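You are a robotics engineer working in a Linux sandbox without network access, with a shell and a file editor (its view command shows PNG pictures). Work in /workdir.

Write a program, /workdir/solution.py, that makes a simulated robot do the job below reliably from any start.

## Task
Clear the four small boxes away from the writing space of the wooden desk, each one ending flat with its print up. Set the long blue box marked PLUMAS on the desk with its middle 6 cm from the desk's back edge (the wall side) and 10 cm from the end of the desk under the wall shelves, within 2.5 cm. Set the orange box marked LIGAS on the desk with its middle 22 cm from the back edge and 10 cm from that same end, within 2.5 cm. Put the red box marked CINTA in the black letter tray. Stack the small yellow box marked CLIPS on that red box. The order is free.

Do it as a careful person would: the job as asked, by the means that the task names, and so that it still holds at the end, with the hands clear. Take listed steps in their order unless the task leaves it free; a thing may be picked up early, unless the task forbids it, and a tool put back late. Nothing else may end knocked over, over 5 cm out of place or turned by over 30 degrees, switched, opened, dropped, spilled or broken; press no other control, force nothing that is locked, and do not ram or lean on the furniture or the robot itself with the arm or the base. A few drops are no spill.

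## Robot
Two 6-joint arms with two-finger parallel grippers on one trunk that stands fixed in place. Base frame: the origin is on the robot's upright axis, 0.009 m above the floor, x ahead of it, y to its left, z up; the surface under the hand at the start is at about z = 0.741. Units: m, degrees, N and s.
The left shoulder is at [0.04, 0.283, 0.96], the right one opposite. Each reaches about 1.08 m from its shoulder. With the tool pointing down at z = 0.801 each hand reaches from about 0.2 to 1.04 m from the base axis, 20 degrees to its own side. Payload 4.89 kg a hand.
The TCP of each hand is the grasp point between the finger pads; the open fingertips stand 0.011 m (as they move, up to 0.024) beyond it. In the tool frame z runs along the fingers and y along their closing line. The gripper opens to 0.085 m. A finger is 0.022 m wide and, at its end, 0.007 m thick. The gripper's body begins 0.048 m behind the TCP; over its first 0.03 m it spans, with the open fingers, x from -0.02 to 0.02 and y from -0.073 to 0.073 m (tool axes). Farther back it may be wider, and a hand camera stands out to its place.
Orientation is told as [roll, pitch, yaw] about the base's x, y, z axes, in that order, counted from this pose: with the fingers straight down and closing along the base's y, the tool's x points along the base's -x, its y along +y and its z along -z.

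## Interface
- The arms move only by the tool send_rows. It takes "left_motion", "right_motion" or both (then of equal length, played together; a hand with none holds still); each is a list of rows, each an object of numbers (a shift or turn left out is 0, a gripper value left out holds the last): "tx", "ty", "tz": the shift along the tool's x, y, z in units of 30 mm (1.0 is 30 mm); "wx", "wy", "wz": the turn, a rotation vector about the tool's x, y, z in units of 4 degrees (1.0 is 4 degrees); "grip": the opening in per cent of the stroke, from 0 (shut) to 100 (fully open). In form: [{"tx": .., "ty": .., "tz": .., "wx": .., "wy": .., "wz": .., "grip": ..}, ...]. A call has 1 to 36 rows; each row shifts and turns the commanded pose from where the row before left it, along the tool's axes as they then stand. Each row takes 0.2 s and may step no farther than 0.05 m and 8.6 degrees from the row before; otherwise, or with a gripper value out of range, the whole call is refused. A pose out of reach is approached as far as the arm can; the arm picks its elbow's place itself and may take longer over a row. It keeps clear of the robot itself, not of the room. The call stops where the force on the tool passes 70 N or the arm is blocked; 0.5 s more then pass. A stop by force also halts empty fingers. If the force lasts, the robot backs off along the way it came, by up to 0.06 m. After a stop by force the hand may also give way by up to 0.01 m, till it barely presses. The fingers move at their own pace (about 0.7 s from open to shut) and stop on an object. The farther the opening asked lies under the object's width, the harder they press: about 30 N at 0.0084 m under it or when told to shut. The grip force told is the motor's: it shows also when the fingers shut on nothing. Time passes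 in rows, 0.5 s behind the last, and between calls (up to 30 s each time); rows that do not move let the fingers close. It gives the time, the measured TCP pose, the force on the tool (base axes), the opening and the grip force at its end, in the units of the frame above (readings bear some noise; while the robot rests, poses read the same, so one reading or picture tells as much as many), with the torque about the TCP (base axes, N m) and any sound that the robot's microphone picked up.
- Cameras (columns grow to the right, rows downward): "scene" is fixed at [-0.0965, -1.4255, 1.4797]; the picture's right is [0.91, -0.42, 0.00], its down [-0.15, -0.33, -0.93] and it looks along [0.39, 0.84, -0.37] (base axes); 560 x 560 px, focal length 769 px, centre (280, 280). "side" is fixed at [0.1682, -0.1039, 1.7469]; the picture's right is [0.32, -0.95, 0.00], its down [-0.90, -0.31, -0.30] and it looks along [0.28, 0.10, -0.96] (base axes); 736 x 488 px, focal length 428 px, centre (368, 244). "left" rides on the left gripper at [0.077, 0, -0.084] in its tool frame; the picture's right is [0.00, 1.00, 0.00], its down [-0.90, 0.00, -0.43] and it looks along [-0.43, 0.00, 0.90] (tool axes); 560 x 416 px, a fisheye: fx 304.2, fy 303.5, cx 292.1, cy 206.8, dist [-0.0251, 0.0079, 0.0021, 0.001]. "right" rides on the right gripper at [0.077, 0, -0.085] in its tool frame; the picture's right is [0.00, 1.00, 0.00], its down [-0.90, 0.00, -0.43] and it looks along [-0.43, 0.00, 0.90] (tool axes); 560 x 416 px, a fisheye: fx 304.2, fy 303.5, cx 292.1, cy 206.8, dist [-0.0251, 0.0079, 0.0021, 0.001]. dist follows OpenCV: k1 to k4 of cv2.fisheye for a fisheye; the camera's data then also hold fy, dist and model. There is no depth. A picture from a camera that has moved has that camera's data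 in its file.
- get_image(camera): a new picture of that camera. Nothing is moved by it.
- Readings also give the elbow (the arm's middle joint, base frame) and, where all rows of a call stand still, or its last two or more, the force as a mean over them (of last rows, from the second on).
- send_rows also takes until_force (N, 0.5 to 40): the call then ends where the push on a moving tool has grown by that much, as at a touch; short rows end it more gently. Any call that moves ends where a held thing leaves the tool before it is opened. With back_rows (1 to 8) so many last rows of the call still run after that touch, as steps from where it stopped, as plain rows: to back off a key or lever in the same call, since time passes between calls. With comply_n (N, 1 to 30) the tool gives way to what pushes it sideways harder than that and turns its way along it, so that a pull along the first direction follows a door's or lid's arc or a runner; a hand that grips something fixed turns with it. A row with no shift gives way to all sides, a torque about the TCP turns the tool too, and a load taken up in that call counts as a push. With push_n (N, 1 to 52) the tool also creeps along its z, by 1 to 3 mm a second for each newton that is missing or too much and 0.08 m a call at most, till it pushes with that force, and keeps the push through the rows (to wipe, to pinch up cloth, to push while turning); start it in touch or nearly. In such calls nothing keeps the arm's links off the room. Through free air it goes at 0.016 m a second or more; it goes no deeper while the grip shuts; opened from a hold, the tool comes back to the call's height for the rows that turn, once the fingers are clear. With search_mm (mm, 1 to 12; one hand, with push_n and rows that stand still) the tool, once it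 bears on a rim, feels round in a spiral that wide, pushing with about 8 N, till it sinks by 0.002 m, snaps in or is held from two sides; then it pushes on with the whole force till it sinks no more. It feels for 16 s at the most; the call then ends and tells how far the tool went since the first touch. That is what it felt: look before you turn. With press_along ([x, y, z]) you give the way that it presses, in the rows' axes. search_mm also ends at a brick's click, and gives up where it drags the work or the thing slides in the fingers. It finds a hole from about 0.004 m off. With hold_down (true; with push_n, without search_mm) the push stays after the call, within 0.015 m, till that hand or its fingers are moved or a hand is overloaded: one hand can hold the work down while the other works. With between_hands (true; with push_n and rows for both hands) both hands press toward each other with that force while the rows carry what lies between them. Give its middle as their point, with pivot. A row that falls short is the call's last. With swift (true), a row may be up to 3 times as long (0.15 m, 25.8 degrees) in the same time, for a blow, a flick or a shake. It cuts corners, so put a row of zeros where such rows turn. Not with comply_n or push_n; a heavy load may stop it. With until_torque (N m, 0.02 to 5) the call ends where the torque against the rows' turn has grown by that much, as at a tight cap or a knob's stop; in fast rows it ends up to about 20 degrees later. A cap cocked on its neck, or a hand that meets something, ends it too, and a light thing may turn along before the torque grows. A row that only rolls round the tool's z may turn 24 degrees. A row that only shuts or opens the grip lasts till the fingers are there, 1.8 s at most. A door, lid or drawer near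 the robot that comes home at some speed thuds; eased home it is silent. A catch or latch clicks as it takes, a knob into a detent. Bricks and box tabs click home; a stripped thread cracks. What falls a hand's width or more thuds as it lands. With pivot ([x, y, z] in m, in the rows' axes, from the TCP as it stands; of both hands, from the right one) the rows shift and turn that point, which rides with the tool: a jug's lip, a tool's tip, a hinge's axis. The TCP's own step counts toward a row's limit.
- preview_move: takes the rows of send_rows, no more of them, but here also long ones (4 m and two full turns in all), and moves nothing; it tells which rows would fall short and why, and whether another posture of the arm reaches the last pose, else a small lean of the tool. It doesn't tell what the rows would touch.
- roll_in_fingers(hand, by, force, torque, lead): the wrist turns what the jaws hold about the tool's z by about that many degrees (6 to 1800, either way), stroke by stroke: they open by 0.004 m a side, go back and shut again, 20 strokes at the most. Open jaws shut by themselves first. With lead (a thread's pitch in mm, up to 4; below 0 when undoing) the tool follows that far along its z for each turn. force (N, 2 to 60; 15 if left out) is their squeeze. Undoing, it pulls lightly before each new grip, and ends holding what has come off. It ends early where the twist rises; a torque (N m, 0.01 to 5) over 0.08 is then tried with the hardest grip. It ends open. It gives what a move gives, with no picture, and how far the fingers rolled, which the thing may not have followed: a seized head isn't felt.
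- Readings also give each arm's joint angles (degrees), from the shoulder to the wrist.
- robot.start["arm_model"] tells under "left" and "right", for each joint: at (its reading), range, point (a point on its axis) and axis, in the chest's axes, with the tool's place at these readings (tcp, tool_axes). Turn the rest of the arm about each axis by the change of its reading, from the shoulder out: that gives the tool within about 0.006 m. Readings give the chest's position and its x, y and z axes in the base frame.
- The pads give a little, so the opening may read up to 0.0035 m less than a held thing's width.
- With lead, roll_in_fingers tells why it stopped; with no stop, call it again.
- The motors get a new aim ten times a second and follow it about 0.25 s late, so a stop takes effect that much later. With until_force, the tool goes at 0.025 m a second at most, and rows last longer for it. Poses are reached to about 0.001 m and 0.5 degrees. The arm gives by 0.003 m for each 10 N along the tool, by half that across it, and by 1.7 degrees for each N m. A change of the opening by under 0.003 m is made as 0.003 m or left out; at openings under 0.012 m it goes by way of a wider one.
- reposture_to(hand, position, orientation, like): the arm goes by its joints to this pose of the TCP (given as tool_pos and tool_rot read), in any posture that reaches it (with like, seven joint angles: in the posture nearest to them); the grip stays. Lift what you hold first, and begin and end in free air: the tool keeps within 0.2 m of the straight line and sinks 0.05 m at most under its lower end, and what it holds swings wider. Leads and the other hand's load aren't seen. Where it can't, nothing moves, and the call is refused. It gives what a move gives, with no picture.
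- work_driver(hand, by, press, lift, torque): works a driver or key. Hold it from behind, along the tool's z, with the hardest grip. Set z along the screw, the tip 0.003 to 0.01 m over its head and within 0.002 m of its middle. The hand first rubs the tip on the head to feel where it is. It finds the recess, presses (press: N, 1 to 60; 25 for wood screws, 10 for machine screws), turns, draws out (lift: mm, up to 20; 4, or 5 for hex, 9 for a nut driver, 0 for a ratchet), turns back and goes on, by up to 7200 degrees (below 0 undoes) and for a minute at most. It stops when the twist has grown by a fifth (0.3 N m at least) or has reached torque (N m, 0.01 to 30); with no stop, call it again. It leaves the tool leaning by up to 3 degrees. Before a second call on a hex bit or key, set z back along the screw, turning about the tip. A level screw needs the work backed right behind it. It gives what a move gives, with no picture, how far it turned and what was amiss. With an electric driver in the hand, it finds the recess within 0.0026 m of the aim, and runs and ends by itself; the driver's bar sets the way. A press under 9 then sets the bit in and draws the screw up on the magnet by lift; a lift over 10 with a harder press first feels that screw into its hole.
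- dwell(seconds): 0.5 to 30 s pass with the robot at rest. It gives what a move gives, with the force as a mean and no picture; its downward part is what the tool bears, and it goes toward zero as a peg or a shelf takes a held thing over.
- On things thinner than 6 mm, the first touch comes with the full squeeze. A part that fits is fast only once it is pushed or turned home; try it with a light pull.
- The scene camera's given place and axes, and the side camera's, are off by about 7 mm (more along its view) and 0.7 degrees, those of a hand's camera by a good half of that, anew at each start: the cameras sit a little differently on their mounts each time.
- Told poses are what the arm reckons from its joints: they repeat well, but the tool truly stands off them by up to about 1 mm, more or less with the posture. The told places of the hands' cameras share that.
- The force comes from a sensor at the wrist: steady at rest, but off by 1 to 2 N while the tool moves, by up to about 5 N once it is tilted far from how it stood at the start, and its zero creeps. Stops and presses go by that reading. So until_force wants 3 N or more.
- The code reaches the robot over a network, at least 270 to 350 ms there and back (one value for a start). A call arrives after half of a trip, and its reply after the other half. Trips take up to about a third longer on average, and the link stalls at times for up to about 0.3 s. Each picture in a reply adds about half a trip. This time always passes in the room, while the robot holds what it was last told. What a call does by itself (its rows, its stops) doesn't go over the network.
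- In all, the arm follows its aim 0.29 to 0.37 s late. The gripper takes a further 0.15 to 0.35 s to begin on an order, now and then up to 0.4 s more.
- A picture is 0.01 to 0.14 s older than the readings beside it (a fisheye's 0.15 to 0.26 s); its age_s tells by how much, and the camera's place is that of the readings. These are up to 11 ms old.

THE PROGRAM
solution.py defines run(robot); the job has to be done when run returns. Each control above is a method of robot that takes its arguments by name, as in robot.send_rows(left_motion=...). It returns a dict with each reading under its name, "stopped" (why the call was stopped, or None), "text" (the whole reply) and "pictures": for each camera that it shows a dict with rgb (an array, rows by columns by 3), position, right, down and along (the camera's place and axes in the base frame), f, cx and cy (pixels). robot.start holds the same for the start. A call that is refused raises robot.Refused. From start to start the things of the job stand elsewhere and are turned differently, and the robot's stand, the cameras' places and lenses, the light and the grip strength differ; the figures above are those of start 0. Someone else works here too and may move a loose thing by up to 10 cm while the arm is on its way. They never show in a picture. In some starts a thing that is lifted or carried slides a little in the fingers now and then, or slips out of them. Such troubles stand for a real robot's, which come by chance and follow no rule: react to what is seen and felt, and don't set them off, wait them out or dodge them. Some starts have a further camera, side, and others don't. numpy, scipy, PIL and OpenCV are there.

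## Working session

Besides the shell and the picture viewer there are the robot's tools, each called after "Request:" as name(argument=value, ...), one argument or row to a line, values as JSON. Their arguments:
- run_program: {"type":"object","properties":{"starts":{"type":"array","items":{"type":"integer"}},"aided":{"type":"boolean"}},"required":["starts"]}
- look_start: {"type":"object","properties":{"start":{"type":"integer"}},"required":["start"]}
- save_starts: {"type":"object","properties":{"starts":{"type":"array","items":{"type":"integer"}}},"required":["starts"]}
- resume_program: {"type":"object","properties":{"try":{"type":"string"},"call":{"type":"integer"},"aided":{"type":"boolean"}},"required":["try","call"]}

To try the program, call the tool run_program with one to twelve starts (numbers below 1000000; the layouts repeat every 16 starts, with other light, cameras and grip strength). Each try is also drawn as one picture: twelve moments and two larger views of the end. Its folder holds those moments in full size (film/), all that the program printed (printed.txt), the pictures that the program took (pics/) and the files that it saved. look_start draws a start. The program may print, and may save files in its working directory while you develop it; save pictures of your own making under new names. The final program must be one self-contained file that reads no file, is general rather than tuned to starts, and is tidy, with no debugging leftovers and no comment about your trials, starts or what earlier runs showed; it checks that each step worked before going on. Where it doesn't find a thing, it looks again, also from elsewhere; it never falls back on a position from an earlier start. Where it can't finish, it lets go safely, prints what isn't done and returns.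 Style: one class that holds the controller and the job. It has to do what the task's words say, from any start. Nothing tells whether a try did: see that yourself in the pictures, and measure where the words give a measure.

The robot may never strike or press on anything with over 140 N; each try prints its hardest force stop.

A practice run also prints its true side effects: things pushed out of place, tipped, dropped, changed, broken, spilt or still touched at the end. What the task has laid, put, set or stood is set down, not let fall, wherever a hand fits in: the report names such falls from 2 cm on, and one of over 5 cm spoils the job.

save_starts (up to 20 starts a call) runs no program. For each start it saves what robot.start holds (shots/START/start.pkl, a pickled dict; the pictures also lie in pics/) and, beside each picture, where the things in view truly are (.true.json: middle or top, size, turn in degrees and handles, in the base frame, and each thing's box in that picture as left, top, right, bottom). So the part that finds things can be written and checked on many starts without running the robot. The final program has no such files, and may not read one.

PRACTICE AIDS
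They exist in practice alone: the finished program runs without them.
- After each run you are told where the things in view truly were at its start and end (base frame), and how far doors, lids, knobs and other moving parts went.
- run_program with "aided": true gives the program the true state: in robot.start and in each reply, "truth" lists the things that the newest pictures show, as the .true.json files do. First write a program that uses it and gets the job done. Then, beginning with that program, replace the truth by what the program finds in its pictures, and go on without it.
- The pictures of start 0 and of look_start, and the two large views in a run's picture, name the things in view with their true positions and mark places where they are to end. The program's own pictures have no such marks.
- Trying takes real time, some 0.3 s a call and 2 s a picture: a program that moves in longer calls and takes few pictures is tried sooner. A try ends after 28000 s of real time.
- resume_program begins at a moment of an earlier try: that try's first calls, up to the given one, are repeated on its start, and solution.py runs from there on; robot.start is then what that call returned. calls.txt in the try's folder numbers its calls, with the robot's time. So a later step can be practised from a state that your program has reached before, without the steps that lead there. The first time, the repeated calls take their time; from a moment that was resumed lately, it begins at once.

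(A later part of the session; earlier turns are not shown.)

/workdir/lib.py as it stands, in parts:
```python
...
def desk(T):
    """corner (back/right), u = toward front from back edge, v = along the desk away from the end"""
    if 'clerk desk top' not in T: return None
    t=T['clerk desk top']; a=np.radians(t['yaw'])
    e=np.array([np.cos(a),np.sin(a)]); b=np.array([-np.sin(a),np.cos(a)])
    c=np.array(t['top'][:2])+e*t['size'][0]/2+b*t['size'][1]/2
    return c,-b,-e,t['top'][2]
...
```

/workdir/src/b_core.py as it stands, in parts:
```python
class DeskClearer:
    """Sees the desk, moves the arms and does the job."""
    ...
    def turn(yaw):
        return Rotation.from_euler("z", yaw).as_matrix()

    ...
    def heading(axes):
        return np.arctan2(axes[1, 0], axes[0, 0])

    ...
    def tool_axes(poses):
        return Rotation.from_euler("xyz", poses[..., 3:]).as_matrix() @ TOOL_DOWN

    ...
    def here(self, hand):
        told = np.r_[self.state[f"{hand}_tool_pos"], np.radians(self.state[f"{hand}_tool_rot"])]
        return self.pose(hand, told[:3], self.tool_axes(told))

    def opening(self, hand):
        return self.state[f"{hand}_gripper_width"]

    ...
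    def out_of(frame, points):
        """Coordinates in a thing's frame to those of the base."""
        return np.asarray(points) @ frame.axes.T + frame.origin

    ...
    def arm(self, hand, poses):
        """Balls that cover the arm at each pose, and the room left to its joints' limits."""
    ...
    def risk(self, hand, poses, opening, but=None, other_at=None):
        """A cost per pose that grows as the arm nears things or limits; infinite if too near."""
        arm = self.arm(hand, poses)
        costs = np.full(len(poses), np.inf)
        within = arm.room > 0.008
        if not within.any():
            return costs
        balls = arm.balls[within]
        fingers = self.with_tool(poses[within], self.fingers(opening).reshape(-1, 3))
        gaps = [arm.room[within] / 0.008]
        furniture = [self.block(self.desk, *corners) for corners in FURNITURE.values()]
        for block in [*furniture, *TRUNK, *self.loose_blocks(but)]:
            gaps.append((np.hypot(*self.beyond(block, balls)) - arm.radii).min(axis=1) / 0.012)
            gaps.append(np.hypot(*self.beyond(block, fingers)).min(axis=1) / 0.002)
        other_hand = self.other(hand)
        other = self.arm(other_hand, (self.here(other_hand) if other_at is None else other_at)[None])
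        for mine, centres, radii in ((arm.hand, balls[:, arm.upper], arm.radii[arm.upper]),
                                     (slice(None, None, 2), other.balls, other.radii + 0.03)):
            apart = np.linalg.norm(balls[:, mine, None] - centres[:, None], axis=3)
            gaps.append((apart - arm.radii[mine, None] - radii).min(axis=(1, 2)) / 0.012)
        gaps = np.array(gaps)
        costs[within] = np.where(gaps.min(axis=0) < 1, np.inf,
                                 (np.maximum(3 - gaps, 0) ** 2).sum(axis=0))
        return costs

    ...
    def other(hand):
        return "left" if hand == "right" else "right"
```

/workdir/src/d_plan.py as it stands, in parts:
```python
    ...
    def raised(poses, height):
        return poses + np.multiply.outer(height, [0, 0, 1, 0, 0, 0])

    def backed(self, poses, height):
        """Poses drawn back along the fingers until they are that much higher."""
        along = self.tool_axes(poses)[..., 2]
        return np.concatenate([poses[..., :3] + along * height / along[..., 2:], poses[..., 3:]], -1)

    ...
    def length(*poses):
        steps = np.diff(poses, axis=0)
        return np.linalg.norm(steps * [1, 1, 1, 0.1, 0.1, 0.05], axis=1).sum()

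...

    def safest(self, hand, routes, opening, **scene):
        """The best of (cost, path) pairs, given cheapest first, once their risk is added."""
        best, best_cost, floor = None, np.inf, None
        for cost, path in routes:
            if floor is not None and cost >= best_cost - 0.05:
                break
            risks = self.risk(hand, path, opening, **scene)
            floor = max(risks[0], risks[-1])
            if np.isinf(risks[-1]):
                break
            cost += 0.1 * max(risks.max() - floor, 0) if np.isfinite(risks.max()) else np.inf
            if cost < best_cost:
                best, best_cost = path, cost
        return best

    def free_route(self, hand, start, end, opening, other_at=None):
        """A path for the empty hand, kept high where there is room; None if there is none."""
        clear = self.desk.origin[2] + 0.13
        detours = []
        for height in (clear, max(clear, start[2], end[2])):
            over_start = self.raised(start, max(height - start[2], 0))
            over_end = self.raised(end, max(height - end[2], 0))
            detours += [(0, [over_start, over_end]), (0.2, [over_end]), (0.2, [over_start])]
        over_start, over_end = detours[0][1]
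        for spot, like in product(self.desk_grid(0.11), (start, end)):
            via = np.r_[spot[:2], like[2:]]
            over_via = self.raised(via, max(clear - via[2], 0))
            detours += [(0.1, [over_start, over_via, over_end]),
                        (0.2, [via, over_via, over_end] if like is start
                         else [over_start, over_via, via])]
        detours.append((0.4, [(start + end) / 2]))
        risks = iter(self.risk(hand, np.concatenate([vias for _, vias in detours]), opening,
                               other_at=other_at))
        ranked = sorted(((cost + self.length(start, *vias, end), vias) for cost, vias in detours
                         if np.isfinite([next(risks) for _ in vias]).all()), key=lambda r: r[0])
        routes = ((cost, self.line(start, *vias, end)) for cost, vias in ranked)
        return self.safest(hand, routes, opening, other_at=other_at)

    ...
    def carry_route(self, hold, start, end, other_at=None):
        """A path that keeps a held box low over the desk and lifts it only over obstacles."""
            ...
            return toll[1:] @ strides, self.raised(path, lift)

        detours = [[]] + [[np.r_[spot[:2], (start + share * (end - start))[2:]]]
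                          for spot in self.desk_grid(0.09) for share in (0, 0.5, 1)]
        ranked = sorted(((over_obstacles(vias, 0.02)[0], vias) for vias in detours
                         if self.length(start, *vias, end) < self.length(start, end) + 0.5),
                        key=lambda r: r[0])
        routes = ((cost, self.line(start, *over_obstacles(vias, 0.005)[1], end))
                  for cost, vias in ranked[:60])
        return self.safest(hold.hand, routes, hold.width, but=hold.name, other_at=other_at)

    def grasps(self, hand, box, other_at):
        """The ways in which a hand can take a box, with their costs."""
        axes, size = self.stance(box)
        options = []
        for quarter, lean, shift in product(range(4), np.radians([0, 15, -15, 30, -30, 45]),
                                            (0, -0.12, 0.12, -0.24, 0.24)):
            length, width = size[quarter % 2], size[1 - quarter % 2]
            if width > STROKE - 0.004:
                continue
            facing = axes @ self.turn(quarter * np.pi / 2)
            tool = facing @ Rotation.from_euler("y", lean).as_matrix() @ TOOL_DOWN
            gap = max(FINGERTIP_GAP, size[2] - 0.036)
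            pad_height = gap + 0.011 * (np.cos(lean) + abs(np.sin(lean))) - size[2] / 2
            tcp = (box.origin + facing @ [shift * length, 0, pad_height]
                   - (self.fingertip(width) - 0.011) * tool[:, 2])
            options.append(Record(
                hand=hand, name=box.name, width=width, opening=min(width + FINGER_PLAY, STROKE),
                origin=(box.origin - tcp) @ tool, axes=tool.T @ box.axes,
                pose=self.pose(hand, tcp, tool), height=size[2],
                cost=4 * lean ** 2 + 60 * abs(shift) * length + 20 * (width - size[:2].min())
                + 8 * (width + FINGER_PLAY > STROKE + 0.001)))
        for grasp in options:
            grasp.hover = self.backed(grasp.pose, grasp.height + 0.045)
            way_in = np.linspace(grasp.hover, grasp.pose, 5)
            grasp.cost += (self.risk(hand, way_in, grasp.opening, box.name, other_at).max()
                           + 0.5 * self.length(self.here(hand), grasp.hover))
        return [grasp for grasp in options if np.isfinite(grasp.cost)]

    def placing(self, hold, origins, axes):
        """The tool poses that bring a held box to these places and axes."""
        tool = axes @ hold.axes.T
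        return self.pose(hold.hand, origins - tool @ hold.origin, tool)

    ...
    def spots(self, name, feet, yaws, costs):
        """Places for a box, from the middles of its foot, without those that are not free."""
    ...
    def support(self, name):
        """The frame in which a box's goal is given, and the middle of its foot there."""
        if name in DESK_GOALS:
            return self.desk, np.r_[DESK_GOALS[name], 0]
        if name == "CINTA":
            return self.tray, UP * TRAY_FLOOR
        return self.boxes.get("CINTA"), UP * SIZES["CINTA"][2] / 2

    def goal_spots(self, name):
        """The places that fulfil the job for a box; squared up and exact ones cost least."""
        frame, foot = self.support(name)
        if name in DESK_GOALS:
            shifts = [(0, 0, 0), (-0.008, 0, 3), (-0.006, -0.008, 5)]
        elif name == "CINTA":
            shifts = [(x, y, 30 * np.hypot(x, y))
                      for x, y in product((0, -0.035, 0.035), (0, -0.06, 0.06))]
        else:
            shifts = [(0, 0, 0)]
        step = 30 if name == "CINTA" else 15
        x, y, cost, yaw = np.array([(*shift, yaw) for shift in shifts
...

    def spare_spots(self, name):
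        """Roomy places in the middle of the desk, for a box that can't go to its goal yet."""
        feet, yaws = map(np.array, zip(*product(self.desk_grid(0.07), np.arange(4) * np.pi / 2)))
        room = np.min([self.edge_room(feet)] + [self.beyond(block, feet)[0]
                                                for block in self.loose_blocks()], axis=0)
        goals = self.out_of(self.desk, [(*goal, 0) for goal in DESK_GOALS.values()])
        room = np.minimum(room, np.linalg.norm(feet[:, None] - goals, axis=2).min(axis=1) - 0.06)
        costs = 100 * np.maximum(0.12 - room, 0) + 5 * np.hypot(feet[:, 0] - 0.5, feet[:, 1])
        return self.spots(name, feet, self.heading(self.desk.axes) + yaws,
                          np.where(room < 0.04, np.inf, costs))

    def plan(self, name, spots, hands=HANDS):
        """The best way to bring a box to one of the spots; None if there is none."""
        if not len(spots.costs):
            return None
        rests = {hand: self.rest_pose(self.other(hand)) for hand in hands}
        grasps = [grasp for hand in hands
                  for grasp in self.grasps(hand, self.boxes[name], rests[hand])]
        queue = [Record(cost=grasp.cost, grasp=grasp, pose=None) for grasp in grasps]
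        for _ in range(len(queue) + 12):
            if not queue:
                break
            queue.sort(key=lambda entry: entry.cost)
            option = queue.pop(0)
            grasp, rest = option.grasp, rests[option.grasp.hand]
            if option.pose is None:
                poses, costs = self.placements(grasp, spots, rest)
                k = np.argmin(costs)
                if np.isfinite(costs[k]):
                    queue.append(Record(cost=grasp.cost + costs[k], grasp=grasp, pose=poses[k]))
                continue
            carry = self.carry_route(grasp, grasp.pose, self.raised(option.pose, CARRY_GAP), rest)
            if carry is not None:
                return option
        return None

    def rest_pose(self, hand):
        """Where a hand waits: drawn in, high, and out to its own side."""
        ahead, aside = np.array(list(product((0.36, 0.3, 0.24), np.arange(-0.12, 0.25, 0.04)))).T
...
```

```bash
cd /workdir; python3 - <<'E'
s=open('src/b_core.py').read()
s=s.replace("((arm.hand, balls[:, arm.upper], arm.radii[arm.upper]),","((arm.hand, balls[:, arm.upper], arm.radii[arm.upper] + 0.025),")
open('src/b_core.py','w').write(s)
s=open('src/d_plan.py').read()
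a=s.index('        if name in DESK_GOALS:\n            shifts'); b=s.index('    def spare_spots')
s=s[:a]+'''        if name in DESK_GOALS:
            shifts = [(0, 0, 0), (-0.007, 0, 2), (-0.006, -0.007, 4)]
            askew = np.radians(np.r_[-7.5, 7.5, np.arange(-165, 181, 15)])
            turns = zip(askew - np.pi / 2, 5 * np.sqrt(np.abs(askew)))
        elif name == "CINTA":
            shifts = [(x, y, 30 * np.hypot(x, y))
                      for x, y in product((0, -0.035, 0.035), (0, -0.06, 0.06))]
            turns = [(yaw, 0.3 * abs(np.sin(2 * yaw))) for yaw in np.arange(12) * np.pi / 6]
        else:
            shifts = [(0, 0, 0)]
            turns = [(yaw, 2 * abs(np.sin(2 * yaw)) + abs(np.sin(yaw)))
                     for yaw in np.arange(24) * np.pi / 12]
        x, y, shift_cost, yaw, turn_cost = np.array([a + b for a, b in product(shifts, turns)]).T
        return self.spots(name, self.out_of(frame, foot + np.c_[x, y, 0 * x]),
                          self.heading(frame.axes) + yaw, shift_cost + turn_cost)

'''+s[b:]
s=s.replace("np.radians([0, 15, -15, 30, -30, 45])","np.radians([0, 15, -15, 30, -30, 42, 54])")
s=s.replace('''                    queue.append(Record(cost=grasp.cost + costs[k], grasp=grasp, pose=poses[k]))
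                continue
            carry = self.carry_route(grasp, grasp.pose, self.raised(option.pose, CARRY_GAP), rest)
            if carry is not None:
                return option
        return None''','''                    queue.append(Record(cost=grasp.cost + costs[k], grasp=grasp, pose=poses[k]))
                continue
            carry = self.carry_route(grasp, grasp.pose, self.raised(option.pose, CARRY_GAP), rest)
            if carry:
                option.cost += carry.cost
                return option
            queue = [entry for entry in queue if entry.grasp.hand != grasp.hand
                     or not np.allclose(entry.grasp.axes, grasp.axes)]
        return None''')
s=s.replace("for _ in range(len(queue) + 12):\n            if not queue:\n                break\n","while queue:\n")
a=s.index('    def safest'); b=s.index('    def free_route')
s=s[:a]+'''    def safest(self, hand, routes, opening, **scene):
        """The best of (cost, path) pairs, given cheapest first, once their risk is added."""
        best = None
        for cost, path in routes:
            if best and cost >= best.cost - 0.1:
                break
            if np.isinf(self.risk(hand, path[:0:-5], opening, **scene)).any():
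                continue
            risks = self.risk(hand, path, opening, **scene)
            risks = risks[min(np.argmax(np.isfinite(risks)), 3):]
            cost += 0.1 * (risks.max() - min(max(risks[0], risks[-1]), 10))
            if cost < (best.cost if best else np.inf):
                best = Record(cost=cost, path=path)
        return best

'''+s[b:]
s=s.replace("for cost, vias in ranked[:60])","for cost, vias in ranked[:40])")
open('src/d_plan.py','w').write(s)
E
cat > src/e_job.py <<'E'

    # ------------------------------------------------------------------ moving

    @staticmethod
    def require(condition, trouble):
        if not condition:
            raise RuntimeError(trouble)

    def rows(self, poses):
        axes = self.tool_axes(poses)
        shifts = np.einsum("nij,ni->nj", axes[:-1], np.diff(poses[:, :3], axis=0)) / 0.03
        turns = Rotation.from_matrix(axes[:-1].transpose(0, 2, 1) @ axes[1:])
        return [dict(zip(("tx", "ty", "tz", "wx", "wy", "wz"), row))
                for row in np.c_[shifts, np.degrees(turns.as_rotvec()) / 4].tolist()]

    def send(self, hand, rows, **options):
        self.state = self.robot.send_rows(**{f"{hand}_motion": rows}, **options)
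        return not self.state["stopped"]

    def follow(self, hand, path, speed, **options):
        """Moves along a path, easing in and out; tells whether the hand got to its end."""
        path = np.r_[self.here(hand)[None], path]
        steps = np.diff(path, axis=0)
        clock = np.r_[0, np.cumsum(np.maximum(np.linalg.norm(steps[:, :3] * [1, 1, 2], axis=1) / speed,
                                              np.linalg.norm(steps[:, 3:], axis=1) / 0.6))]
        beats = np.arange(int(clock[-1] / 0.2) + 3)
        pace = np.r_[0, np.cumsum(np.minimum(np.minimum(beats, beats[::-1]) + 0.7, 2))]
        rows = self.rows(np.stack([np.interp(pace / pace[-1] * clock[-1], clock, column)
                                   for column in path.T], axis=1))
        return (all(self.send(hand, rows[k:k + 36], **options) for k in range(0, len(rows), 36))
                and self.length(self.here(hand), path[-1]) < 0.008)

    def set_opening(self, hand, opening):
        self.send(hand, [{"grip": float(np.clip(100 * opening / STROKE, 0, 100))}, {"tx": 0.0}])

    def travel(self, hand, pose):
        """Brings the empty hand to a pose."""
        if self.length(self.here(hand), pose) > 0.003:
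            route = self.free_route(hand, self.here(hand), pose, self.opening(hand))
            self.require(route, f"the {hand} hand has no free way")
            self.require(self.follow(hand, route.path, 0.2), f"the {hand} hand was held up")

    def rest(self, hand):
        self.travel(hand, self.rest_pose(hand))

    def holding(self, hold):
        return (self.state[f"{hold.hand}_grasp_force"] > 4
                and abs(self.opening(hold.hand) - hold.width) < 0.0045)

    # ----------------------------------------------------------------- the job

    def pick_up(self, grasp):
        hand, name = grasp.hand, grasp.name
        self.rest(self.other(hand))
        self.travel(hand, grasp.hover)
        self.look(hand)
        box = self.boxes[name]
        pose = self.placing(grasp, box.origin, box.axes)
        self.require(self.length(pose, grasp.pose) < 0.015, f"{name} is not where it was")
        self.set_opening(hand, grasp.opening)
        self.follow(hand, [self.backed(pose, grasp.height + 0.008)], 0.1)
        self.require(self.follow(hand, [pose], 0.05, until_force=8), f"the fingers touched something at {name}")
        self.look(hand)
        box = self.boxes[name]
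        self.require(self.length(pose, self.placing(grasp, box.origin, box.axes)) < 0.015, f"{name} is not where it was")
        self.set_opening(hand, grasp.width - SQUEEZE)
        self.require(self.holding(grasp), f"the fingers missed {name}")

    def put_down(self, hold, pose):
        hand, name = hold.hand, hold.name
        route = self.carry_route(hold, self.here(hand), self.raised(pose, CARRY_GAP))
        self.require(route, "no way")
        self.require(self.follow(hand, route.path, 0.14) and self.holding(hold), f"{name} slipped out")
        self.look(hand)
        self.follow(hand, [self.raised(pose, -0.005)], 0.025, until_force=4)
        self.set_opening(hand, hold.opening)
        self.look(hand)
        self.set_down.add(name)
        self.follow(hand, [self.backed(pose, hold.height + 0.004)], 0.1)

    def run(self):
        self.survey()
        for _ in range(MAX_ROUNDS):
            todo = [name for name in SIZES if name not in self.set_down]
            if not todo:
                break
            plans = [self.plan(name, self.goal_spots(name)) for name in todo
                     if not (name == "CLIPS" and "CINTA" in todo)]
            plan = min(filter(None, plans), key=lambda p: p.cost + 6 * (p.grasp.name == "LIGAS" and "PLUMAS" in todo))
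            print(plan.grasp.name, plan.grasp.hand, plan.cost, np.degrees(plan.pose[3:]).round())
            try:
                self.pick_up(plan.grasp)
                self.put_down(plan.grasp, plan.pose)
            except RuntimeError as trouble:
                print(trouble, self.state["stopped"])
                hand = plan.grasp.hand
                self.look(hand)
                self.set_opening(hand, plan.grasp.opening)
                self.follow(hand, [self.backed(self.here(hand), 0.02)], 0.1)
                self.rest(hand)
                self.look("side")
        for hand in HANDS:
            self.rest(hand)


def run(robot):
    DeskClearer(robot).run()
E
cat > src/x_aided.py <<'E'


NAMES={'PLUMAS':'pen box','LIGAS':'rubber band box','CINTA':'ink ribbon box','CLIPS':'paper clip box'}
def _truth(self, reply):
    T={t['name']:t for t in reply['truth']}
    if 'clerk desk top' in T:
        t=T['clerk desk top']; axes=self.turn(np.radians(t['yaw']+90))
        self.desk=Record(origin=np.array(t['top'])+axes@[0.3275,-1.05,0],axes=axes)
    for n,k in NAMES.items():
        if k in T: self.boxes[n]=Record(name=n,origin=np.array(T[k]['centre']),axes=self.turn(np.radians(T[k]['yaw'])))
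    if 'letter tray' in T:
        t=T['letter tray']; self.tray=Record(origin=np.r_[t['centre'][:2],self.desk.origin[2]],axes=self.turn(np.radians(t['yaw'])))
def _look(self,cam): _truth(self,self.robot.get_image(camera=cam))
DeskClearer.look=_look
DeskClearer.survey=lambda self:_truth(self,self.robot.start)
E
cat > src/y_log.py <<'E'


class _Logged:
    def __init__(self, robot):
        self._robot=robot; self.start=robot.start; self.Refused=robot.Refused
        self.log=[('start',{},robot.start)]
    def __getattr__(self, name):
        f=getattr(self._robot,name)
        def call(**kw):
            r=f(**kw); self.log.append((name,kw,r)); return r
        return call
def run(robot):
    import pickle, time
    robot=_Logged(robot); job=DeskClearer(robot); t=time.process_time()
    try: job.run()
    finally:
        pickle.dump(robot.log,open('log.pkl','wb'))
        pickle.dump(dict(desk=job.desk,tray=job.tray,boxes=job.boxes),open('belief.pkl','wb'))
        print('cpu',round(time.process_time()-t))
E
cat src/{a_head,b_core,d_plan,e_job,x_aided,y_log}.py > solution.py
python3 t4.py 0 1 2 3 4 5 6 7 > o1.txt & python3 t4.py 8 9 10 11 76 28 13 14 15 > o2.txt; wait; cat o1.txt o2.txt | grep -E "PLUMAS|LIGAS|NONE"
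```

```text
0 PLUMAS right cost 2.3 3.4 w 0.055 shift -0.006 [-0. 42. 86.] [-0. 42. 86.] [ 0. -0.] 0.8 s
0 LIGAS right cost 0.5 3.6 w 0.075 shift -0.0 [ -0. -15.  86.] [  0. -15.  86.] [0. 0.] 0.7 s
1 PLUMAS right cost 0.1 7.2 w 0.055 shift 0.0 [ 0.  0. 91.] [ 0.  0. 91.] [0. 0.] 1.2 s
1 LIGAS right cost 0.5 2.9 w 0.075 shift 0.0 [  0.  15. -89.] [  0.  15. -89.] [-0.  0.] 0.7 s
2 PLUMAS right cost 0.1 1.7 w 0.055 shift 0.0 [ 0.  0. 84.] [ 0.  0. 84.] [-0.  0.] 0.5 s
2 LIGAS right cost 0.5 2.6 w 0.075 shift -0.0 [  0. -15.  84.] [  0. -15.  84.] [0. 0.] 0.7 s
3 PLUMAS left cost 1.3 2.9 w 0.055 shift -0.004 [-0. 30. 86.] [ 0. 30. 86.] [-0. -0.] 0.6 s
3 LIGAS right cost 0.5 3.5 w 0.075 shift -0.0 [ -0. -15.  86.] [  0. -15.  86.] [0. 0.] 0.8 s
4 PLUMAS right cost 0.2 2.4 w 0.055 shift 0.0 [ 0.  0. 89.] [ 0.  0. 89.] [0. 0.] 0.5 s
4 LIGAS left cost 2.2 4.8 w 0.075 shift -0.001 [ 0. 30. 89.] [ 0. 30. 89.] [0. 0.] 0.7 s
5 PLUMAS left cost 2.9 4.3 w 0.055 shift -0.012 [  0. -30. -93.] [  0. -30. -93.] [0. 0.] 0.5 s
5 LIGAS right cost 0.5 2.5 w 0.075 shift -0.0 [  0. -15.  87.] [  0. -15.  87.] [ 0. -0.] 0.8 s
6 PLUMAS right cost 1.3 2.7 w 0.055 shift 0.004 [  0. -30.  87.] [  0. -30.  87.] [-0. -0.] 0.6 s
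6 LIGAS right cost 0.6 3.7 w 0.075 shift -0.0 [  0. -15.  87.] [  0. -15.  87.] [0. 0.] 0.7 s
7 PLUMAS right cost 2.3 4.7 w 0.055 shift -0.006 [  0.  42. -85.] [  0.  42. -85.] [0. 0.] 0.6 s
7 LIGAS right cost 0.5 2.6 w 0.075 shift 0.0 [  0.  15. -85.] [  0.  15. -85.] [0. 0.] 0.6 s
8 PLUMAS right cost 1.4 3.8 w 0.055 shift 0.004 [  0. -30.  87.] [  0. -30.  87.] [0. 0.] 0.6 s
8 LIGAS right cost 0.6 3.1 w 0.075 shift -0.0 [  0. -15.  87.] [  0. -15.  87.] [0. 0.] 0.7 s
9 PLUMAS right cost 2.3 5.5 w 0.055 shift -0.006 [  0.  42. -89.] [   0.   42. -104.] [0. 0.] 0.8 s
9 LIGAS right cost 0.5 2.4 w 0.075 shift 0.0 [  0.  15. -89.] [  0.  15. -89.] [-0.  0.] 0.6 s
10 PLUMAS right cost 0.2 0.8 w 0.055 shift 0.0 [ 0.  0. 86.] [ 0.  0. 86.] [ 0. -0.] 0.4 s
10 LIGAS left cost 1.2 2.1 w 0.075 shift -0.001 [-0. 30. 86.] [ 0. 30. 86.] [0. 0.] 0.6 s
11 PLUMAS right cost 2.4 5.5 w 0.055 shift -0.037 [ 0.  0. 89.] [ 0.  0. 89.] [0. 0.] 0.5 s
11 LIGAS right cost 0.5 3.5 w 0.075 shift -0.0 [  0. -15.  89.] [  0. -15.  89.] [0. 0.] 0.8 s
76 PLUMAS left cost 3.0 16.3 w 0.055 shift 0.012 [ 0. 30. 50.] [  0.  30. 110.] [-0.007  0.   ] 0.7 s
76 LIGAS left cost 0.4 2.7 w 0.075 shift -0.0 [  0. -15.  50.] [  0. -15.  50.] [0. 0.] 0.5 s
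28 PLUMAS right cost 0.5 2.6 w 0.055 shift -0.002 [  0.  15. -85.] [  0.  15. -85.] [0. 0.] 0.5 s
28 LIGAS right cost 0.6 2.9 w 0.075 shift 0.0 [  0.  15. -85.] [  0.  15. -85.] [0. 0.] 0.5 s
13 PLUMAS right cost 1.9 6.6 w 0.055 shift -0.004 [  0.  30. -85.] [   0.   30. -100.] [0. 0.] 0.7 s
13 LIGAS right cost 0.5 2.6 w 0.075 shift 0.0 [  0.  15. -85.] [  0.  15. -85.] [0. 0.] 0.6 s
14 PLUMAS right cost 3.4 4.4 w 0.055 shift -0.02 [-0. 42. 83.] [-0. 42. 83.] [0. 0.] 0.8 s
14 LIGAS right cost 0.5 2.7 w 0.075 shift -0.0 [ -0. -15.  83.] [  0. -15.  83.] [0. 0.] 0.7 s
15 PLUMAS right cost 0.2 1.2 w 0.055 shift 0.0 [ 0.  0. 86.] [ 0.  0. 86.] [ 0. -0.] 0.5 s
15 LIGAS left cost 1.3 2.1 w 0.075 shift -0.001 [-0. 30. 86.] [ 0. 30. 86.] [0. 0.] 0.7 s
```

Request:
run_program(
  starts=[0,1,2,3,4,5],
  aided=true,
)

```text
start 0: the program ran to its end; ended at 161 s after 66 calls; force stops 0; side effects: none; picture: runs/007_start0/film.png
truly, at the start (base frame, m): pen box middle [0.337, -0.187, 0.753], turned -94.0 degrees; clerk desk top top [0.637, 0.746, 0.741], turned -94.0 degrees; rubber band box middle [0.295, 0.211, 0.763], turned -94.0 degrees; ink ribbon box middle [0.443, -0.086, 0.758], turned 64.0 degrees; letter tray middle [0.745, 0.079, 0.773], turned -170.0 degrees; paper clip box middle [0.372, 0.029, 0.754], turned -64.0 degrees; desk phone nine key middle [0.658, 0.489, 0.784], slid to -0.0 (shut 0.0, open 0.002); desk phone zero key middle [0.644, 0.513, 0.779], slid to -0.0 (shut 0.0, open 0.002); desk phone middle [0.694, 0.536, 0.784], turned -104.0 degrees; handset middle [0.703, 0.6, 0.806], turned -104.0 degrees
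truly, at the end (base frame, m): pen box middle [0.838, -0.221, 0.753], turned -95.0 degrees; clerk desk top top [0.637, 0.746, 0.741], turned -94.0 degrees; rubber band box middle [0.678, -0.209, 0.763], turned -94.0 degrees; ink ribbon box middle [0.746, 0.078, 0.762], turned 100.0 degrees; letter tray middle [0.745, 0.079, 0.773], turned -170.0 degrees; paper clip box middle [0.746, 0.079, 0.792], turned -80.0 degrees; notepad middle [0.435, 0.556, 0.745], turned -14.0 degrees; desk phone zero key middle [0.644, 0.513, 0.779], slid to -0.0 (shut 0.0, open 0.002); desk phone nine key middle [0.658, 0.489, 0.784], slid to -0.0 (shut 0.0, open 0.002); handset middle [0.703, 0.6, 0.806], turned -104.0 degrees; computer mouse middle [0.434, 0.812, 0.76], turned -102.0 degrees; desk phone middle [0.694, 0.536, 0.784], turned -104.0 degrees; pen middle [0.764, 0.717, 0.815], turned 26.0 degrees; pencil middle [0.763, 0.748, 0.83], turned -32.0 degrees
truly, parts that move: desk phone nine key slides from 0 (shut) to 2 (open) mm: -0 at the start, -0 to -0 on the way, -0 at the end; desk phone zero key slides from 0 (shut) to 2 (open) mm: -0 at the start, -0 to -0 on the way, -0 at the end; top desk pedestal drawer slides from 0 (shut) to 405 (open) mm: 0 at the start, 0 to 0 on the way, 0 at the end; middle desk pedestal drawer slides from 0 (shut) to 405 (open) mm: 0 at the start, 0 to 0 on the way, 0 at the end
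CINTA left 2.004458381637392 [  0.   0. 100.]
CINTA is not where it was None
CINTA left 2.297312971445235 [  0.   0. 100.]
CLIPS left 1.9997028079090067 [  0.   0. 100.]
PLUMAS right 3.1301486288160087 [-0. 42. 86.]
LIGAS right 2.0403296083681366 [  0. -15.  86.]
cpu 10

start 1: the program crashed; ended at 234 s after 129 calls; force stops 0; side effects: none; picture: runs/007_start1/film.png
truly, at the start (base frame, m): pen box middle [0.453, -0.164, 0.762], turned -89.0 degrees; clerk desk top top [0.63, 0.761, 0.75], turned -89.0 degrees; rubber band box middle [0.562, 0.106, 0.773], turned -89.0 degrees; ink ribbon box middle [0.603, -0.236, 0.767], turned 47.0 degrees; letter tray middle [0.793, 0.086, 0.783], turned 176.0 degrees; paper clip box middle [0.44, 0.024, 0.763], turned 48.0 degrees; desk phone nine key middle [0.675, 0.377, 0.794], slid to -0.0 (shut 0.0, open 0.002); desk phone zero key middle [0.659, 0.4, 0.789], slid to -0.0 (shut 0.0, open 0.002); notepad middle [0.447, 0.425, 0.754], turned -9.0 degrees; desk phone middle [0.707, 0.428, 0.794], turned -99.0 degrees; handset middle [0.71, 0.492, 0.816], turned -99.0 degrees
truly, at the end (base frame, m): pen box middle [0.453, -0.164, 0.762], turned -89.0 degrees; clerk desk top top [0.63, 0.761, 0.75], turned -89.0 degrees; rubber band box middle [0.562, 0.106, 0.773], turned -89.0 degrees; ink ribbon box middle [0.794, 0.086, 0.771], turned 86.0 degrees; letter tray middle [0.793, 0.086, 0.783], turned 176.0 degrees; paper clip box middle [0.44, 0.024, 0.763], turned 48.0 degrees; notepad middle [0.447, 0.425, 0.754], turned -9.0 degrees; desk phone nine key middle [0.675, 0.377, 0.794], slid to -0.0 (shut 0.0, open 0.002); desk phone zero key middle [0.659, 0.4, 0.789], slid to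 -0.0 (shut 0.0, open 0.002); handset middle [0.71, 0.492, 0.816], turned -99.0 degrees; desk phone middle [0.707, 0.428, 0.794], turned -99.0 degrees; computer mouse middle [0.422, 0.809, 0.769], turned -97.0 degrees; pencil middle [0.756, 0.645, 0.84], turned -27.0 degrees; pen middle [0.76, 0.614, 0.825], turned 31.0 degrees; pen middle [0.784, 0.602, 0.825], turned 93.0 degrees; marker pen middle [0.786, 0.646, 0.822], turned 17.0 degrees
truly, parts that move: desk phone nine key slides from 0 (shut) to 2 (open) mm: -0 at the start, -0 to -0 on the way, -0 at the end; desk phone zero key slides from 0 (shut) to 2 (open) mm: -0 at the start, -0 to -0 on the way, -0 at the end
one
CLIPS left 3.0206275118475556 [ 0.  0. 86.]
the right hand has no free way None
CLIPS left 3.0213536038488575 [ 0.  0. 86.]
the right hand has no free way None
CLIPS left 3.0208336788447556 [ 0.  0. 86.]
the right hand has no free way None
CLIPS left 3.020907273947602 [ 0.  0. 86.]
the right hand has no free way None
CLIPS left 3.0209368255166558 [ 0.  0. 86.]
the right hand has no free way None
CLIPS left 3.0208107988344812 [ 0.  0. 86.]
the right hand has no free way None
CLIPS left 3.021100521997738 [ 0.  0. 86.]
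the right hand has no free way None
CLIPS left 3.0208901140572744 [ 0.  0. 86.]
the right hand has no free way None
CLIPS left 3.0211270378715174 [ 0.  0. 86.]
the right hand has no free way None
CLIPS left 3.021080836807029 [ 0.  0. 86.]
the right hand has no free way None
CLIPS left 3.0209607934339395 [ 0.  0. 86.]
the right hand has no free way None
CLIPS left 3.0210295261541305 [ 0.  0. 86.]
the right hand has no free way None
CLIPS left 3.0210027300842235 [ 0.  0. 86.]
the right hand has no free way None
CLIPS left 3.021068467954073 [ 0.  0. 86.]
the right hand has no free way None
CLIPS left 3.020947232900709 [ 0.  0. 86.]
the right hand has no free way None
CLIPS left 3.021041441644847 [ 0.  0. 86.]
the right hand has no free way None
CLIPS left 3.021006526740765 [ 0.  0. 86.]
the right hand has no free way None
CLIPS left 3.0209830802664284 [ 0.  0. 86.]
the right hand has no free way None
CLIPS left 3.020884890558339 [ 0.  0. 86.]
the right hand has no free way None
CLIPS left 3.020861433765425 [ 0.  0. 86.]
the right hand has no free way None
CLIPS left 3.0212356737047967 [ 0.  0. 86.]
the right hand has no free way None
cpu 61
Traceback (most recent call last):
  File "solution.py", line 635, in run
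    try: job.run()
         ~~~~~~~^^
  File "solution.py", line 601, in run
    self.rest(hand)
    ~~~~~~~~~^^^^^^
  File "solution.py", line 542, in rest
    self.travel(hand, self.rest_pose(hand))
    ~~~~~~~~~~~^^^^^^^^^^^^^^^^^^^^^^^^^^^^
  File "solution.py", line 538, in travel
    self.require(route, f"the {hand} hand has no free way")
    ~~~~~~~~~~~~^^^^^^^^^^^^^^^^^^^^^^^^^^^^^^^^^^^^^^^^^^^
  File "solution.py", line 505, in require
    raise RuntimeError(trouble)
RuntimeError: the right hand has no free way

start 2: the program ran to its end; ended at 162 s after 68 calls; force stops 0; side effects: none; picture: runs/007_start2/film.png
truly, at the start (base frame, m): pen box middle [0.367, -0.149, 0.77], turned -96.0 degrees; clerk desk top top [0.765, 0.745, 0.758], turned -96.0 degrees; rubber band box middle [0.6, 0.136, 0.78], turned -96.0 degrees; ink ribbon box middle [0.616, -0.235, 0.775], turned 10.0 degrees; letter tray middle [0.857, 0.044, 0.79], turned -98.0 degrees; paper clip box middle [0.458, 0.11, 0.771], turned -91.0 degrees; desk phone nine key middle [0.774, 0.454, 0.802], slid to -0.0 (shut 0.0, open 0.002)
truly, at the end (base frame, m): pen box middle [0.932, -0.228, 0.77], turned -96.0 degrees; clerk desk top top [0.765, 0.745, 0.758], turned -96.0 degrees; rubber band box middle [0.773, -0.21, 0.78], turned -96.0 degrees; ink ribbon box middle [0.858, 0.043, 0.779], turned -9.0 degrees; letter tray middle [0.857, 0.044, 0.79], turned -98.0 degrees; paper clip box middle [0.858, 0.043, 0.809], turned -9.0 degrees; notepad middle [0.553, 0.529, 0.762], turned -16.0 degrees; computer mouse middle [0.564, 0.817, 0.777], turned -104.0 degrees; desk phone zero key middle [0.761, 0.479, 0.796], slid to -0.0 (shut 0.0, open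 0.002); desk phone nine key middle [0.774, 0.454, 0.802], slid to -0.0 (shut 0.0, open 0.002)
truly, parts that move: desk phone nine key slides from 0 (shut) to 2 (open) mm: -0 at the start, -0 to -0 on the way, -0 at the end; desk phone zero key slides from 0 (shut) to 2 (open) mm: -0 at the start, -0 to -0 on the way, -0 at the end; top desk pedestal drawer slides from 0 (shut) to 405 (open) mm: 0 at the start, 0 to 0 on the way, 0 at the end; middle desk pedestal drawer slides from 0 (shut) to 405 (open) mm: 0 at the start, 0 to 0 on the way, 0 at the end
PLUMAS right 1.730115372566505 [ 0.  0. 84.]
LIGAS right 2.656195750586971 [  0. -15.  84.]
CINTA right 2.521234824844953 [  0. -15.  -8.]
CLIPS left 2.5505095581881734 [ 0.  0. -9.]
CLIPS is not where it was None
CLIPS left 2.517306310402012 [ 0.  0. -9.]
cpu 7

start 3: the program ran to its end; ended at 165 s after 68 calls; force stops 0; side effects: none; picture: runs/007_start3/film.png
truly, at the start (base frame, m): pen box middle [0.353, -0.127, 0.755], turned -94.0 degrees; clerk desk top top [0.6, 0.831, 0.743], turned -94.0 degrees; rubber band box middle [0.291, 0.142, 0.766], turned -94.0 degrees; ink ribbon box middle [0.516, -0.094, 0.76], turned 4.0 degrees; letter tray middle [0.619, 0.114, 0.776], turned -94.0 degrees; paper clip box middle [0.264, -0.053, 0.756], turned 156.0 degrees; desk phone nine key middle [0.609, 0.415, 0.787], slid to -0.0 (shut 0.0, open 0.002); desk phone zero key middle [0.595, 0.439, 0.782], slid to -0.0 (shut 0.0, open 0.002); desk phone middle [0.645, 0.463, 0.787], turned -104.0 degrees; handset middle [0.654, 0.526, 0.809], turned -104.0 degrees; notepad middle [0.386, 0.482, 0.747], turned -14.0 degrees
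truly, at the end (base frame, m): pen box middle [0.801, -0.135, 0.755], turned -94.0 degrees; rubber band box middle [0.641, -0.125, 0.766], turned -95.0 degrees; ink ribbon box middle [0.619, 0.115, 0.764], turned -4.0 degrees; letter tray middle [0.619, 0.114, 0.776], turned -94.0 degrees; paper clip box middle [0.621, 0.114, 0.794], turned 176.0 degrees; notepad middle [0.386, 0.482, 0.747], turned -14.0 degrees; handset middle [0.654, 0.526, 0.809], turned -104.0 degrees; desk phone zero key middle [0.595, 0.439, 0.782], slid to -0.0 (shut 0.0, open 0.002); desk phone nine key middle [0.609, 0.415, 0.787], slid to -0.0 (shut 0.0, open 0.002); desk phone middle [0.645, 0.463, 0.787], turned -104.0 degrees; staple box middle [0.647, -0.827, 1.18], turned -94.0 degrees; staple box middle [0.648, -0.826, 1.21], turned -95.0 degrees; staple box middle [0.649, -0.827, 1.24], turned -94.0 degrees
truly, parts that move: desk phone nine key slides from 0 (shut) to 2 (open) mm: -0 at the start, -0 to -0 on the way, -0 at the end; desk phone zero key slides from 0 (shut) to 2 (open) mm: -0 at the start, -0 to -0 on the way, -0 at the end
CINTA left 1.7001022844119893 [ 0.  0. -4.]
CINTA slipped out stopped in row 6 (left hand): the held thing left the tool; the commanded pose is now the measured one
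PLUMAS left 2.9930942514332357 [ 0. 30. 86.]
CINTA right 3.242673912826813 [  0.  15. 176.]
LIGAS right 2.385537320099014 [  0. -15.  86.]
CLIPS right 2.4820231015885375 [  0.  15. 176.]
cpu 8

start 4: the program crashed; ended at 306 s after 136 calls; force stops 0; side effects: none; picture: runs/007_start4/film.png
truly, at the start (base frame, m): pen box middle [0.423, -0.234, 0.77], turned -91.0 degrees; clerk desk top top [0.648, 0.742, 0.758], turned -91.0 degrees; rubber band box middle [0.382, 0.037, 0.781], turned -91.0 degrees; ink ribbon box middle [0.587, -0.191, 0.775], turned 178.0 degrees; letter tray middle [0.614, 0.122, 0.791], turned 92.0 degrees; paper clip box middle [0.431, -0.071, 0.771], turned 42.0 degrees; desk phone nine key middle [0.635, 0.392, 0.802], slid to -0.0 (shut 0.0, open 0.002); desk phone zero key middle [0.62, 0.415, 0.796], slid to -0.0 (shut 0.0, open 0.002); desk phone middle [0.669, 0.441, 0.801], turned -101.0 degrees
truly, at the end (base frame, m): pen box middle [0.9, -0.213, 0.77], turned -91.0 degrees; clerk desk top top [0.648, 0.742, 0.758], turned -91.0 degrees; rubber band box middle [0.382, 0.037, 0.781], turned -91.0 degrees; ink ribbon box middle [0.619, 0.115, 0.779], turned -176.0 degrees; letter tray middle [0.619, 0.115, 0.791], turned 93.0 degrees; paper clip box middle [0.621, 0.115, 0.809], turned 5.0 degrees; notepad middle [0.409, 0.446, 0.762], turned -11.0 degrees; handset middle [0.674, 0.505, 0.824], turned -101.0 degrees; desk phone zero key middle [0.62, 0.415, 0.796], slid to -0.0 (shut 0.0, open 0.002); desk phone nine key middle [0.635, 0.392, 0.802], slid to -0.0 (shut 0.0, open 0.002); pencil middle [0.724, 0.656, 0.848], turned -29.0 degrees; pen middle [0.727, 0.625, 0.833], turned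 29.0 degrees; desk phone middle [0.669, 0.441, 0.801], turned -101.0 degrees; pen middle [0.751, 0.612, 0.833], turned 91.0 degrees; marker pen middle [0.754, 0.656, 0.83], turned 16.0 degrees; pencil middle [0.78, 0.624, 0.848], turned 150.0 degrees
truly, parts that move: desk phone nine key slides from 0 (shut) to 2 (open) mm: -0 at the start, -0 to -0 on the way, -0 at the end; desk phone zero key slides from 0 (shut) to 2 (open) mm: -0 at the start, -0 to -0 on the way, -0 at the end; top desk pedestal drawer slides from 0 (shut) to 405 (open) mm: 0 at the start, 0 to 0 on the way, 0 at the end
ght 1.4411121257330672 [0. 0. 2.]
the fingers touched something at CINTA stopped in row 8 (right hand): the force on the tool changed by as much as was asked; the commanded pose now lies on the row's line, as far along as the tool got
CINTA right 1.8940112141688883 [ -0. -15.   2.]
CLIPS right 2.532953125036022 [ -0. -15.   3.]
CLIPS slipped out stopped in row 18 (right hand): the held thing left the tool; the commanded pose is now the measured one
CLIPS right 2.2536395679844086 [  0.  15. -87.]
LIGAS right 3.1746553779424485 [ 0. 30. 89.]
the fingers touched something at LIGAS stopped in row 12 (right hand): the force on the tool changed by as much as was asked; the commanded pose now lies on the row's line, as far along as the tool got
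LIGAS left 3.2778878097285187 [ 0. 30. 89.]
the fingers touched something at LIGAS stopped in row 12 (left hand): the force on the tool changed by as much as was asked; the commanded pose now lies on the row's line, as far along as the tool got
LIGAS left 3.415866348432873 [ 0. 30. 89.]
the fingers touched something at LIGAS stopped in row 12 (left hand): the force on the tool changed by as much as was asked; the commanded pose now lies on the row's line, as far along as the tool got
LIGAS left 4.411323198412682 [ 0. 30. 89.]
the fingers touched something at LIGAS stopped in row 13 (left hand): the force on the tool changed by as much as was asked; the commanded pose now lies on the row's line, as far along as the tool got
LIGAS left 6.675168263908828 [ 0. 30. 89.]
the fingers touched something at LIGAS stopped in row 12 (left hand): the force on the tool changed by as much as was asked; the commanded pose now lies on the row's line, as far along as the tool got
LIGAS left 9.238521658355259 [ 0. 42. 89.]
the fingers touched something at LIGAS stopped in row 11 (left hand): the force on the tool changed by as much as was asked; the commanded pose now lies on the row's line, as far along as the tool got
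cpu 15
Traceback (most recent call last):
  File "solution.py", line 635, in run
    try: job.run()
         ~~~~~~~^^
  File "solution.py", line 587, in run
    plan = min(filter(None, plans), key=lambda p: p.cost + 6 * (p.grasp.name == "LIGAS" and "PLUMAS" in todo))
ValueError: min() iterable argument is empty

start 5: the program ran to its end; ended at 141 s after 55 calls; force stops 0; side effects: none; picture: runs/007_start5/film.png
truly, at the start (base frame, m): pen box middle [0.232, -0.254, 0.755], turned -93.0 degrees; clerk desk top top [0.558, 0.708, 0.743], turned -93.0 degrees; rubber band box middle [0.344, 0.122, 0.765], turned -93.0 degrees; ink ribbon box middle [0.444, -0.174, 0.76], turned -96.0 degrees; letter tray middle [0.684, 0.137, 0.775], turned -88.0 degrees; paper clip box middle [0.329, -0.106, 0.756], turned 124.0 degrees; desk phone nine key middle [0.584, 0.403, 0.787], slid to -0.0 (shut 0.0, open 0.002); desk phone zero key middle [0.57, 0.426, 0.781], slid to -0.0 (shut 0.0, open 0.002)
truly, at the end (base frame, m): pen box middle [0.776, -0.254, 0.755], turned -92.0 degrees; clerk desk top top [0.558, 0.708, 0.743], turned -93.0 degrees; rubber band box middle [0.616, -0.246, 0.765], turned -93.0 degrees; ink ribbon box middle [0.685, 0.137, 0.764], turned -88.0 degrees; letter tray middle [0.684, 0.137, 0.775], turned -88.0 degrees; paper clip box middle [0.685, 0.138, 0.794], turned 92.0 degrees; handset middle [0.626, 0.515, 0.809], turned -102.0 degrees; notepad middle [0.359, 0.463, 0.747], turned -13.0 degrees; desk phone zero key middle [0.57, 0.426, 0.781], slid to -0.0 (shut 0.0, open 0.002); desk phone nine key middle [0.584, 0.403, 0.787], slid to -0.0 (shut 0.0, open 0.002); pencil middle [0.681, 0.665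, 0.832], turned -31.0 degrees; pen middle [0.683, 0.634, 0.817], turned 27.0 degrees; desk phone middle [0.619, 0.451, 0.786], turned -103.0 degrees; computer mouse middle [0.353, 0.768, 0.762], turned -101.0 degrees; pen middle [0.706, 0.62, 0.817], turned 89.0 degrees; pencil middle [0.735, 0.631, 0.832], turned 148.0 degrees
truly, parts that move: desk phone nine key slides from 0 (shut) to 2 (open) mm: -0 at the start, -0 to -0 on the way, -0 at the end; desk phone zero key slides from 0 (shut) to 2 (open) mm: -0 at the start, -0 to -0 on the way, -0 at the end; top desk pedestal drawer slides from 0 (shut) to 405 (open) mm: 0 at the start, 0 to 0 on the way, 0 at the end
CINTA left 2.0213965059597614 [ 0. 15. 92.]
CLIPS left 2.6470771645677447 [  0.   0. -88.]
PLUMAS left 3.476171516075434 [  0. -30. -93.]
LIGAS right 1.774289909325919 [  0. -15.  87.]
cpu 8
```

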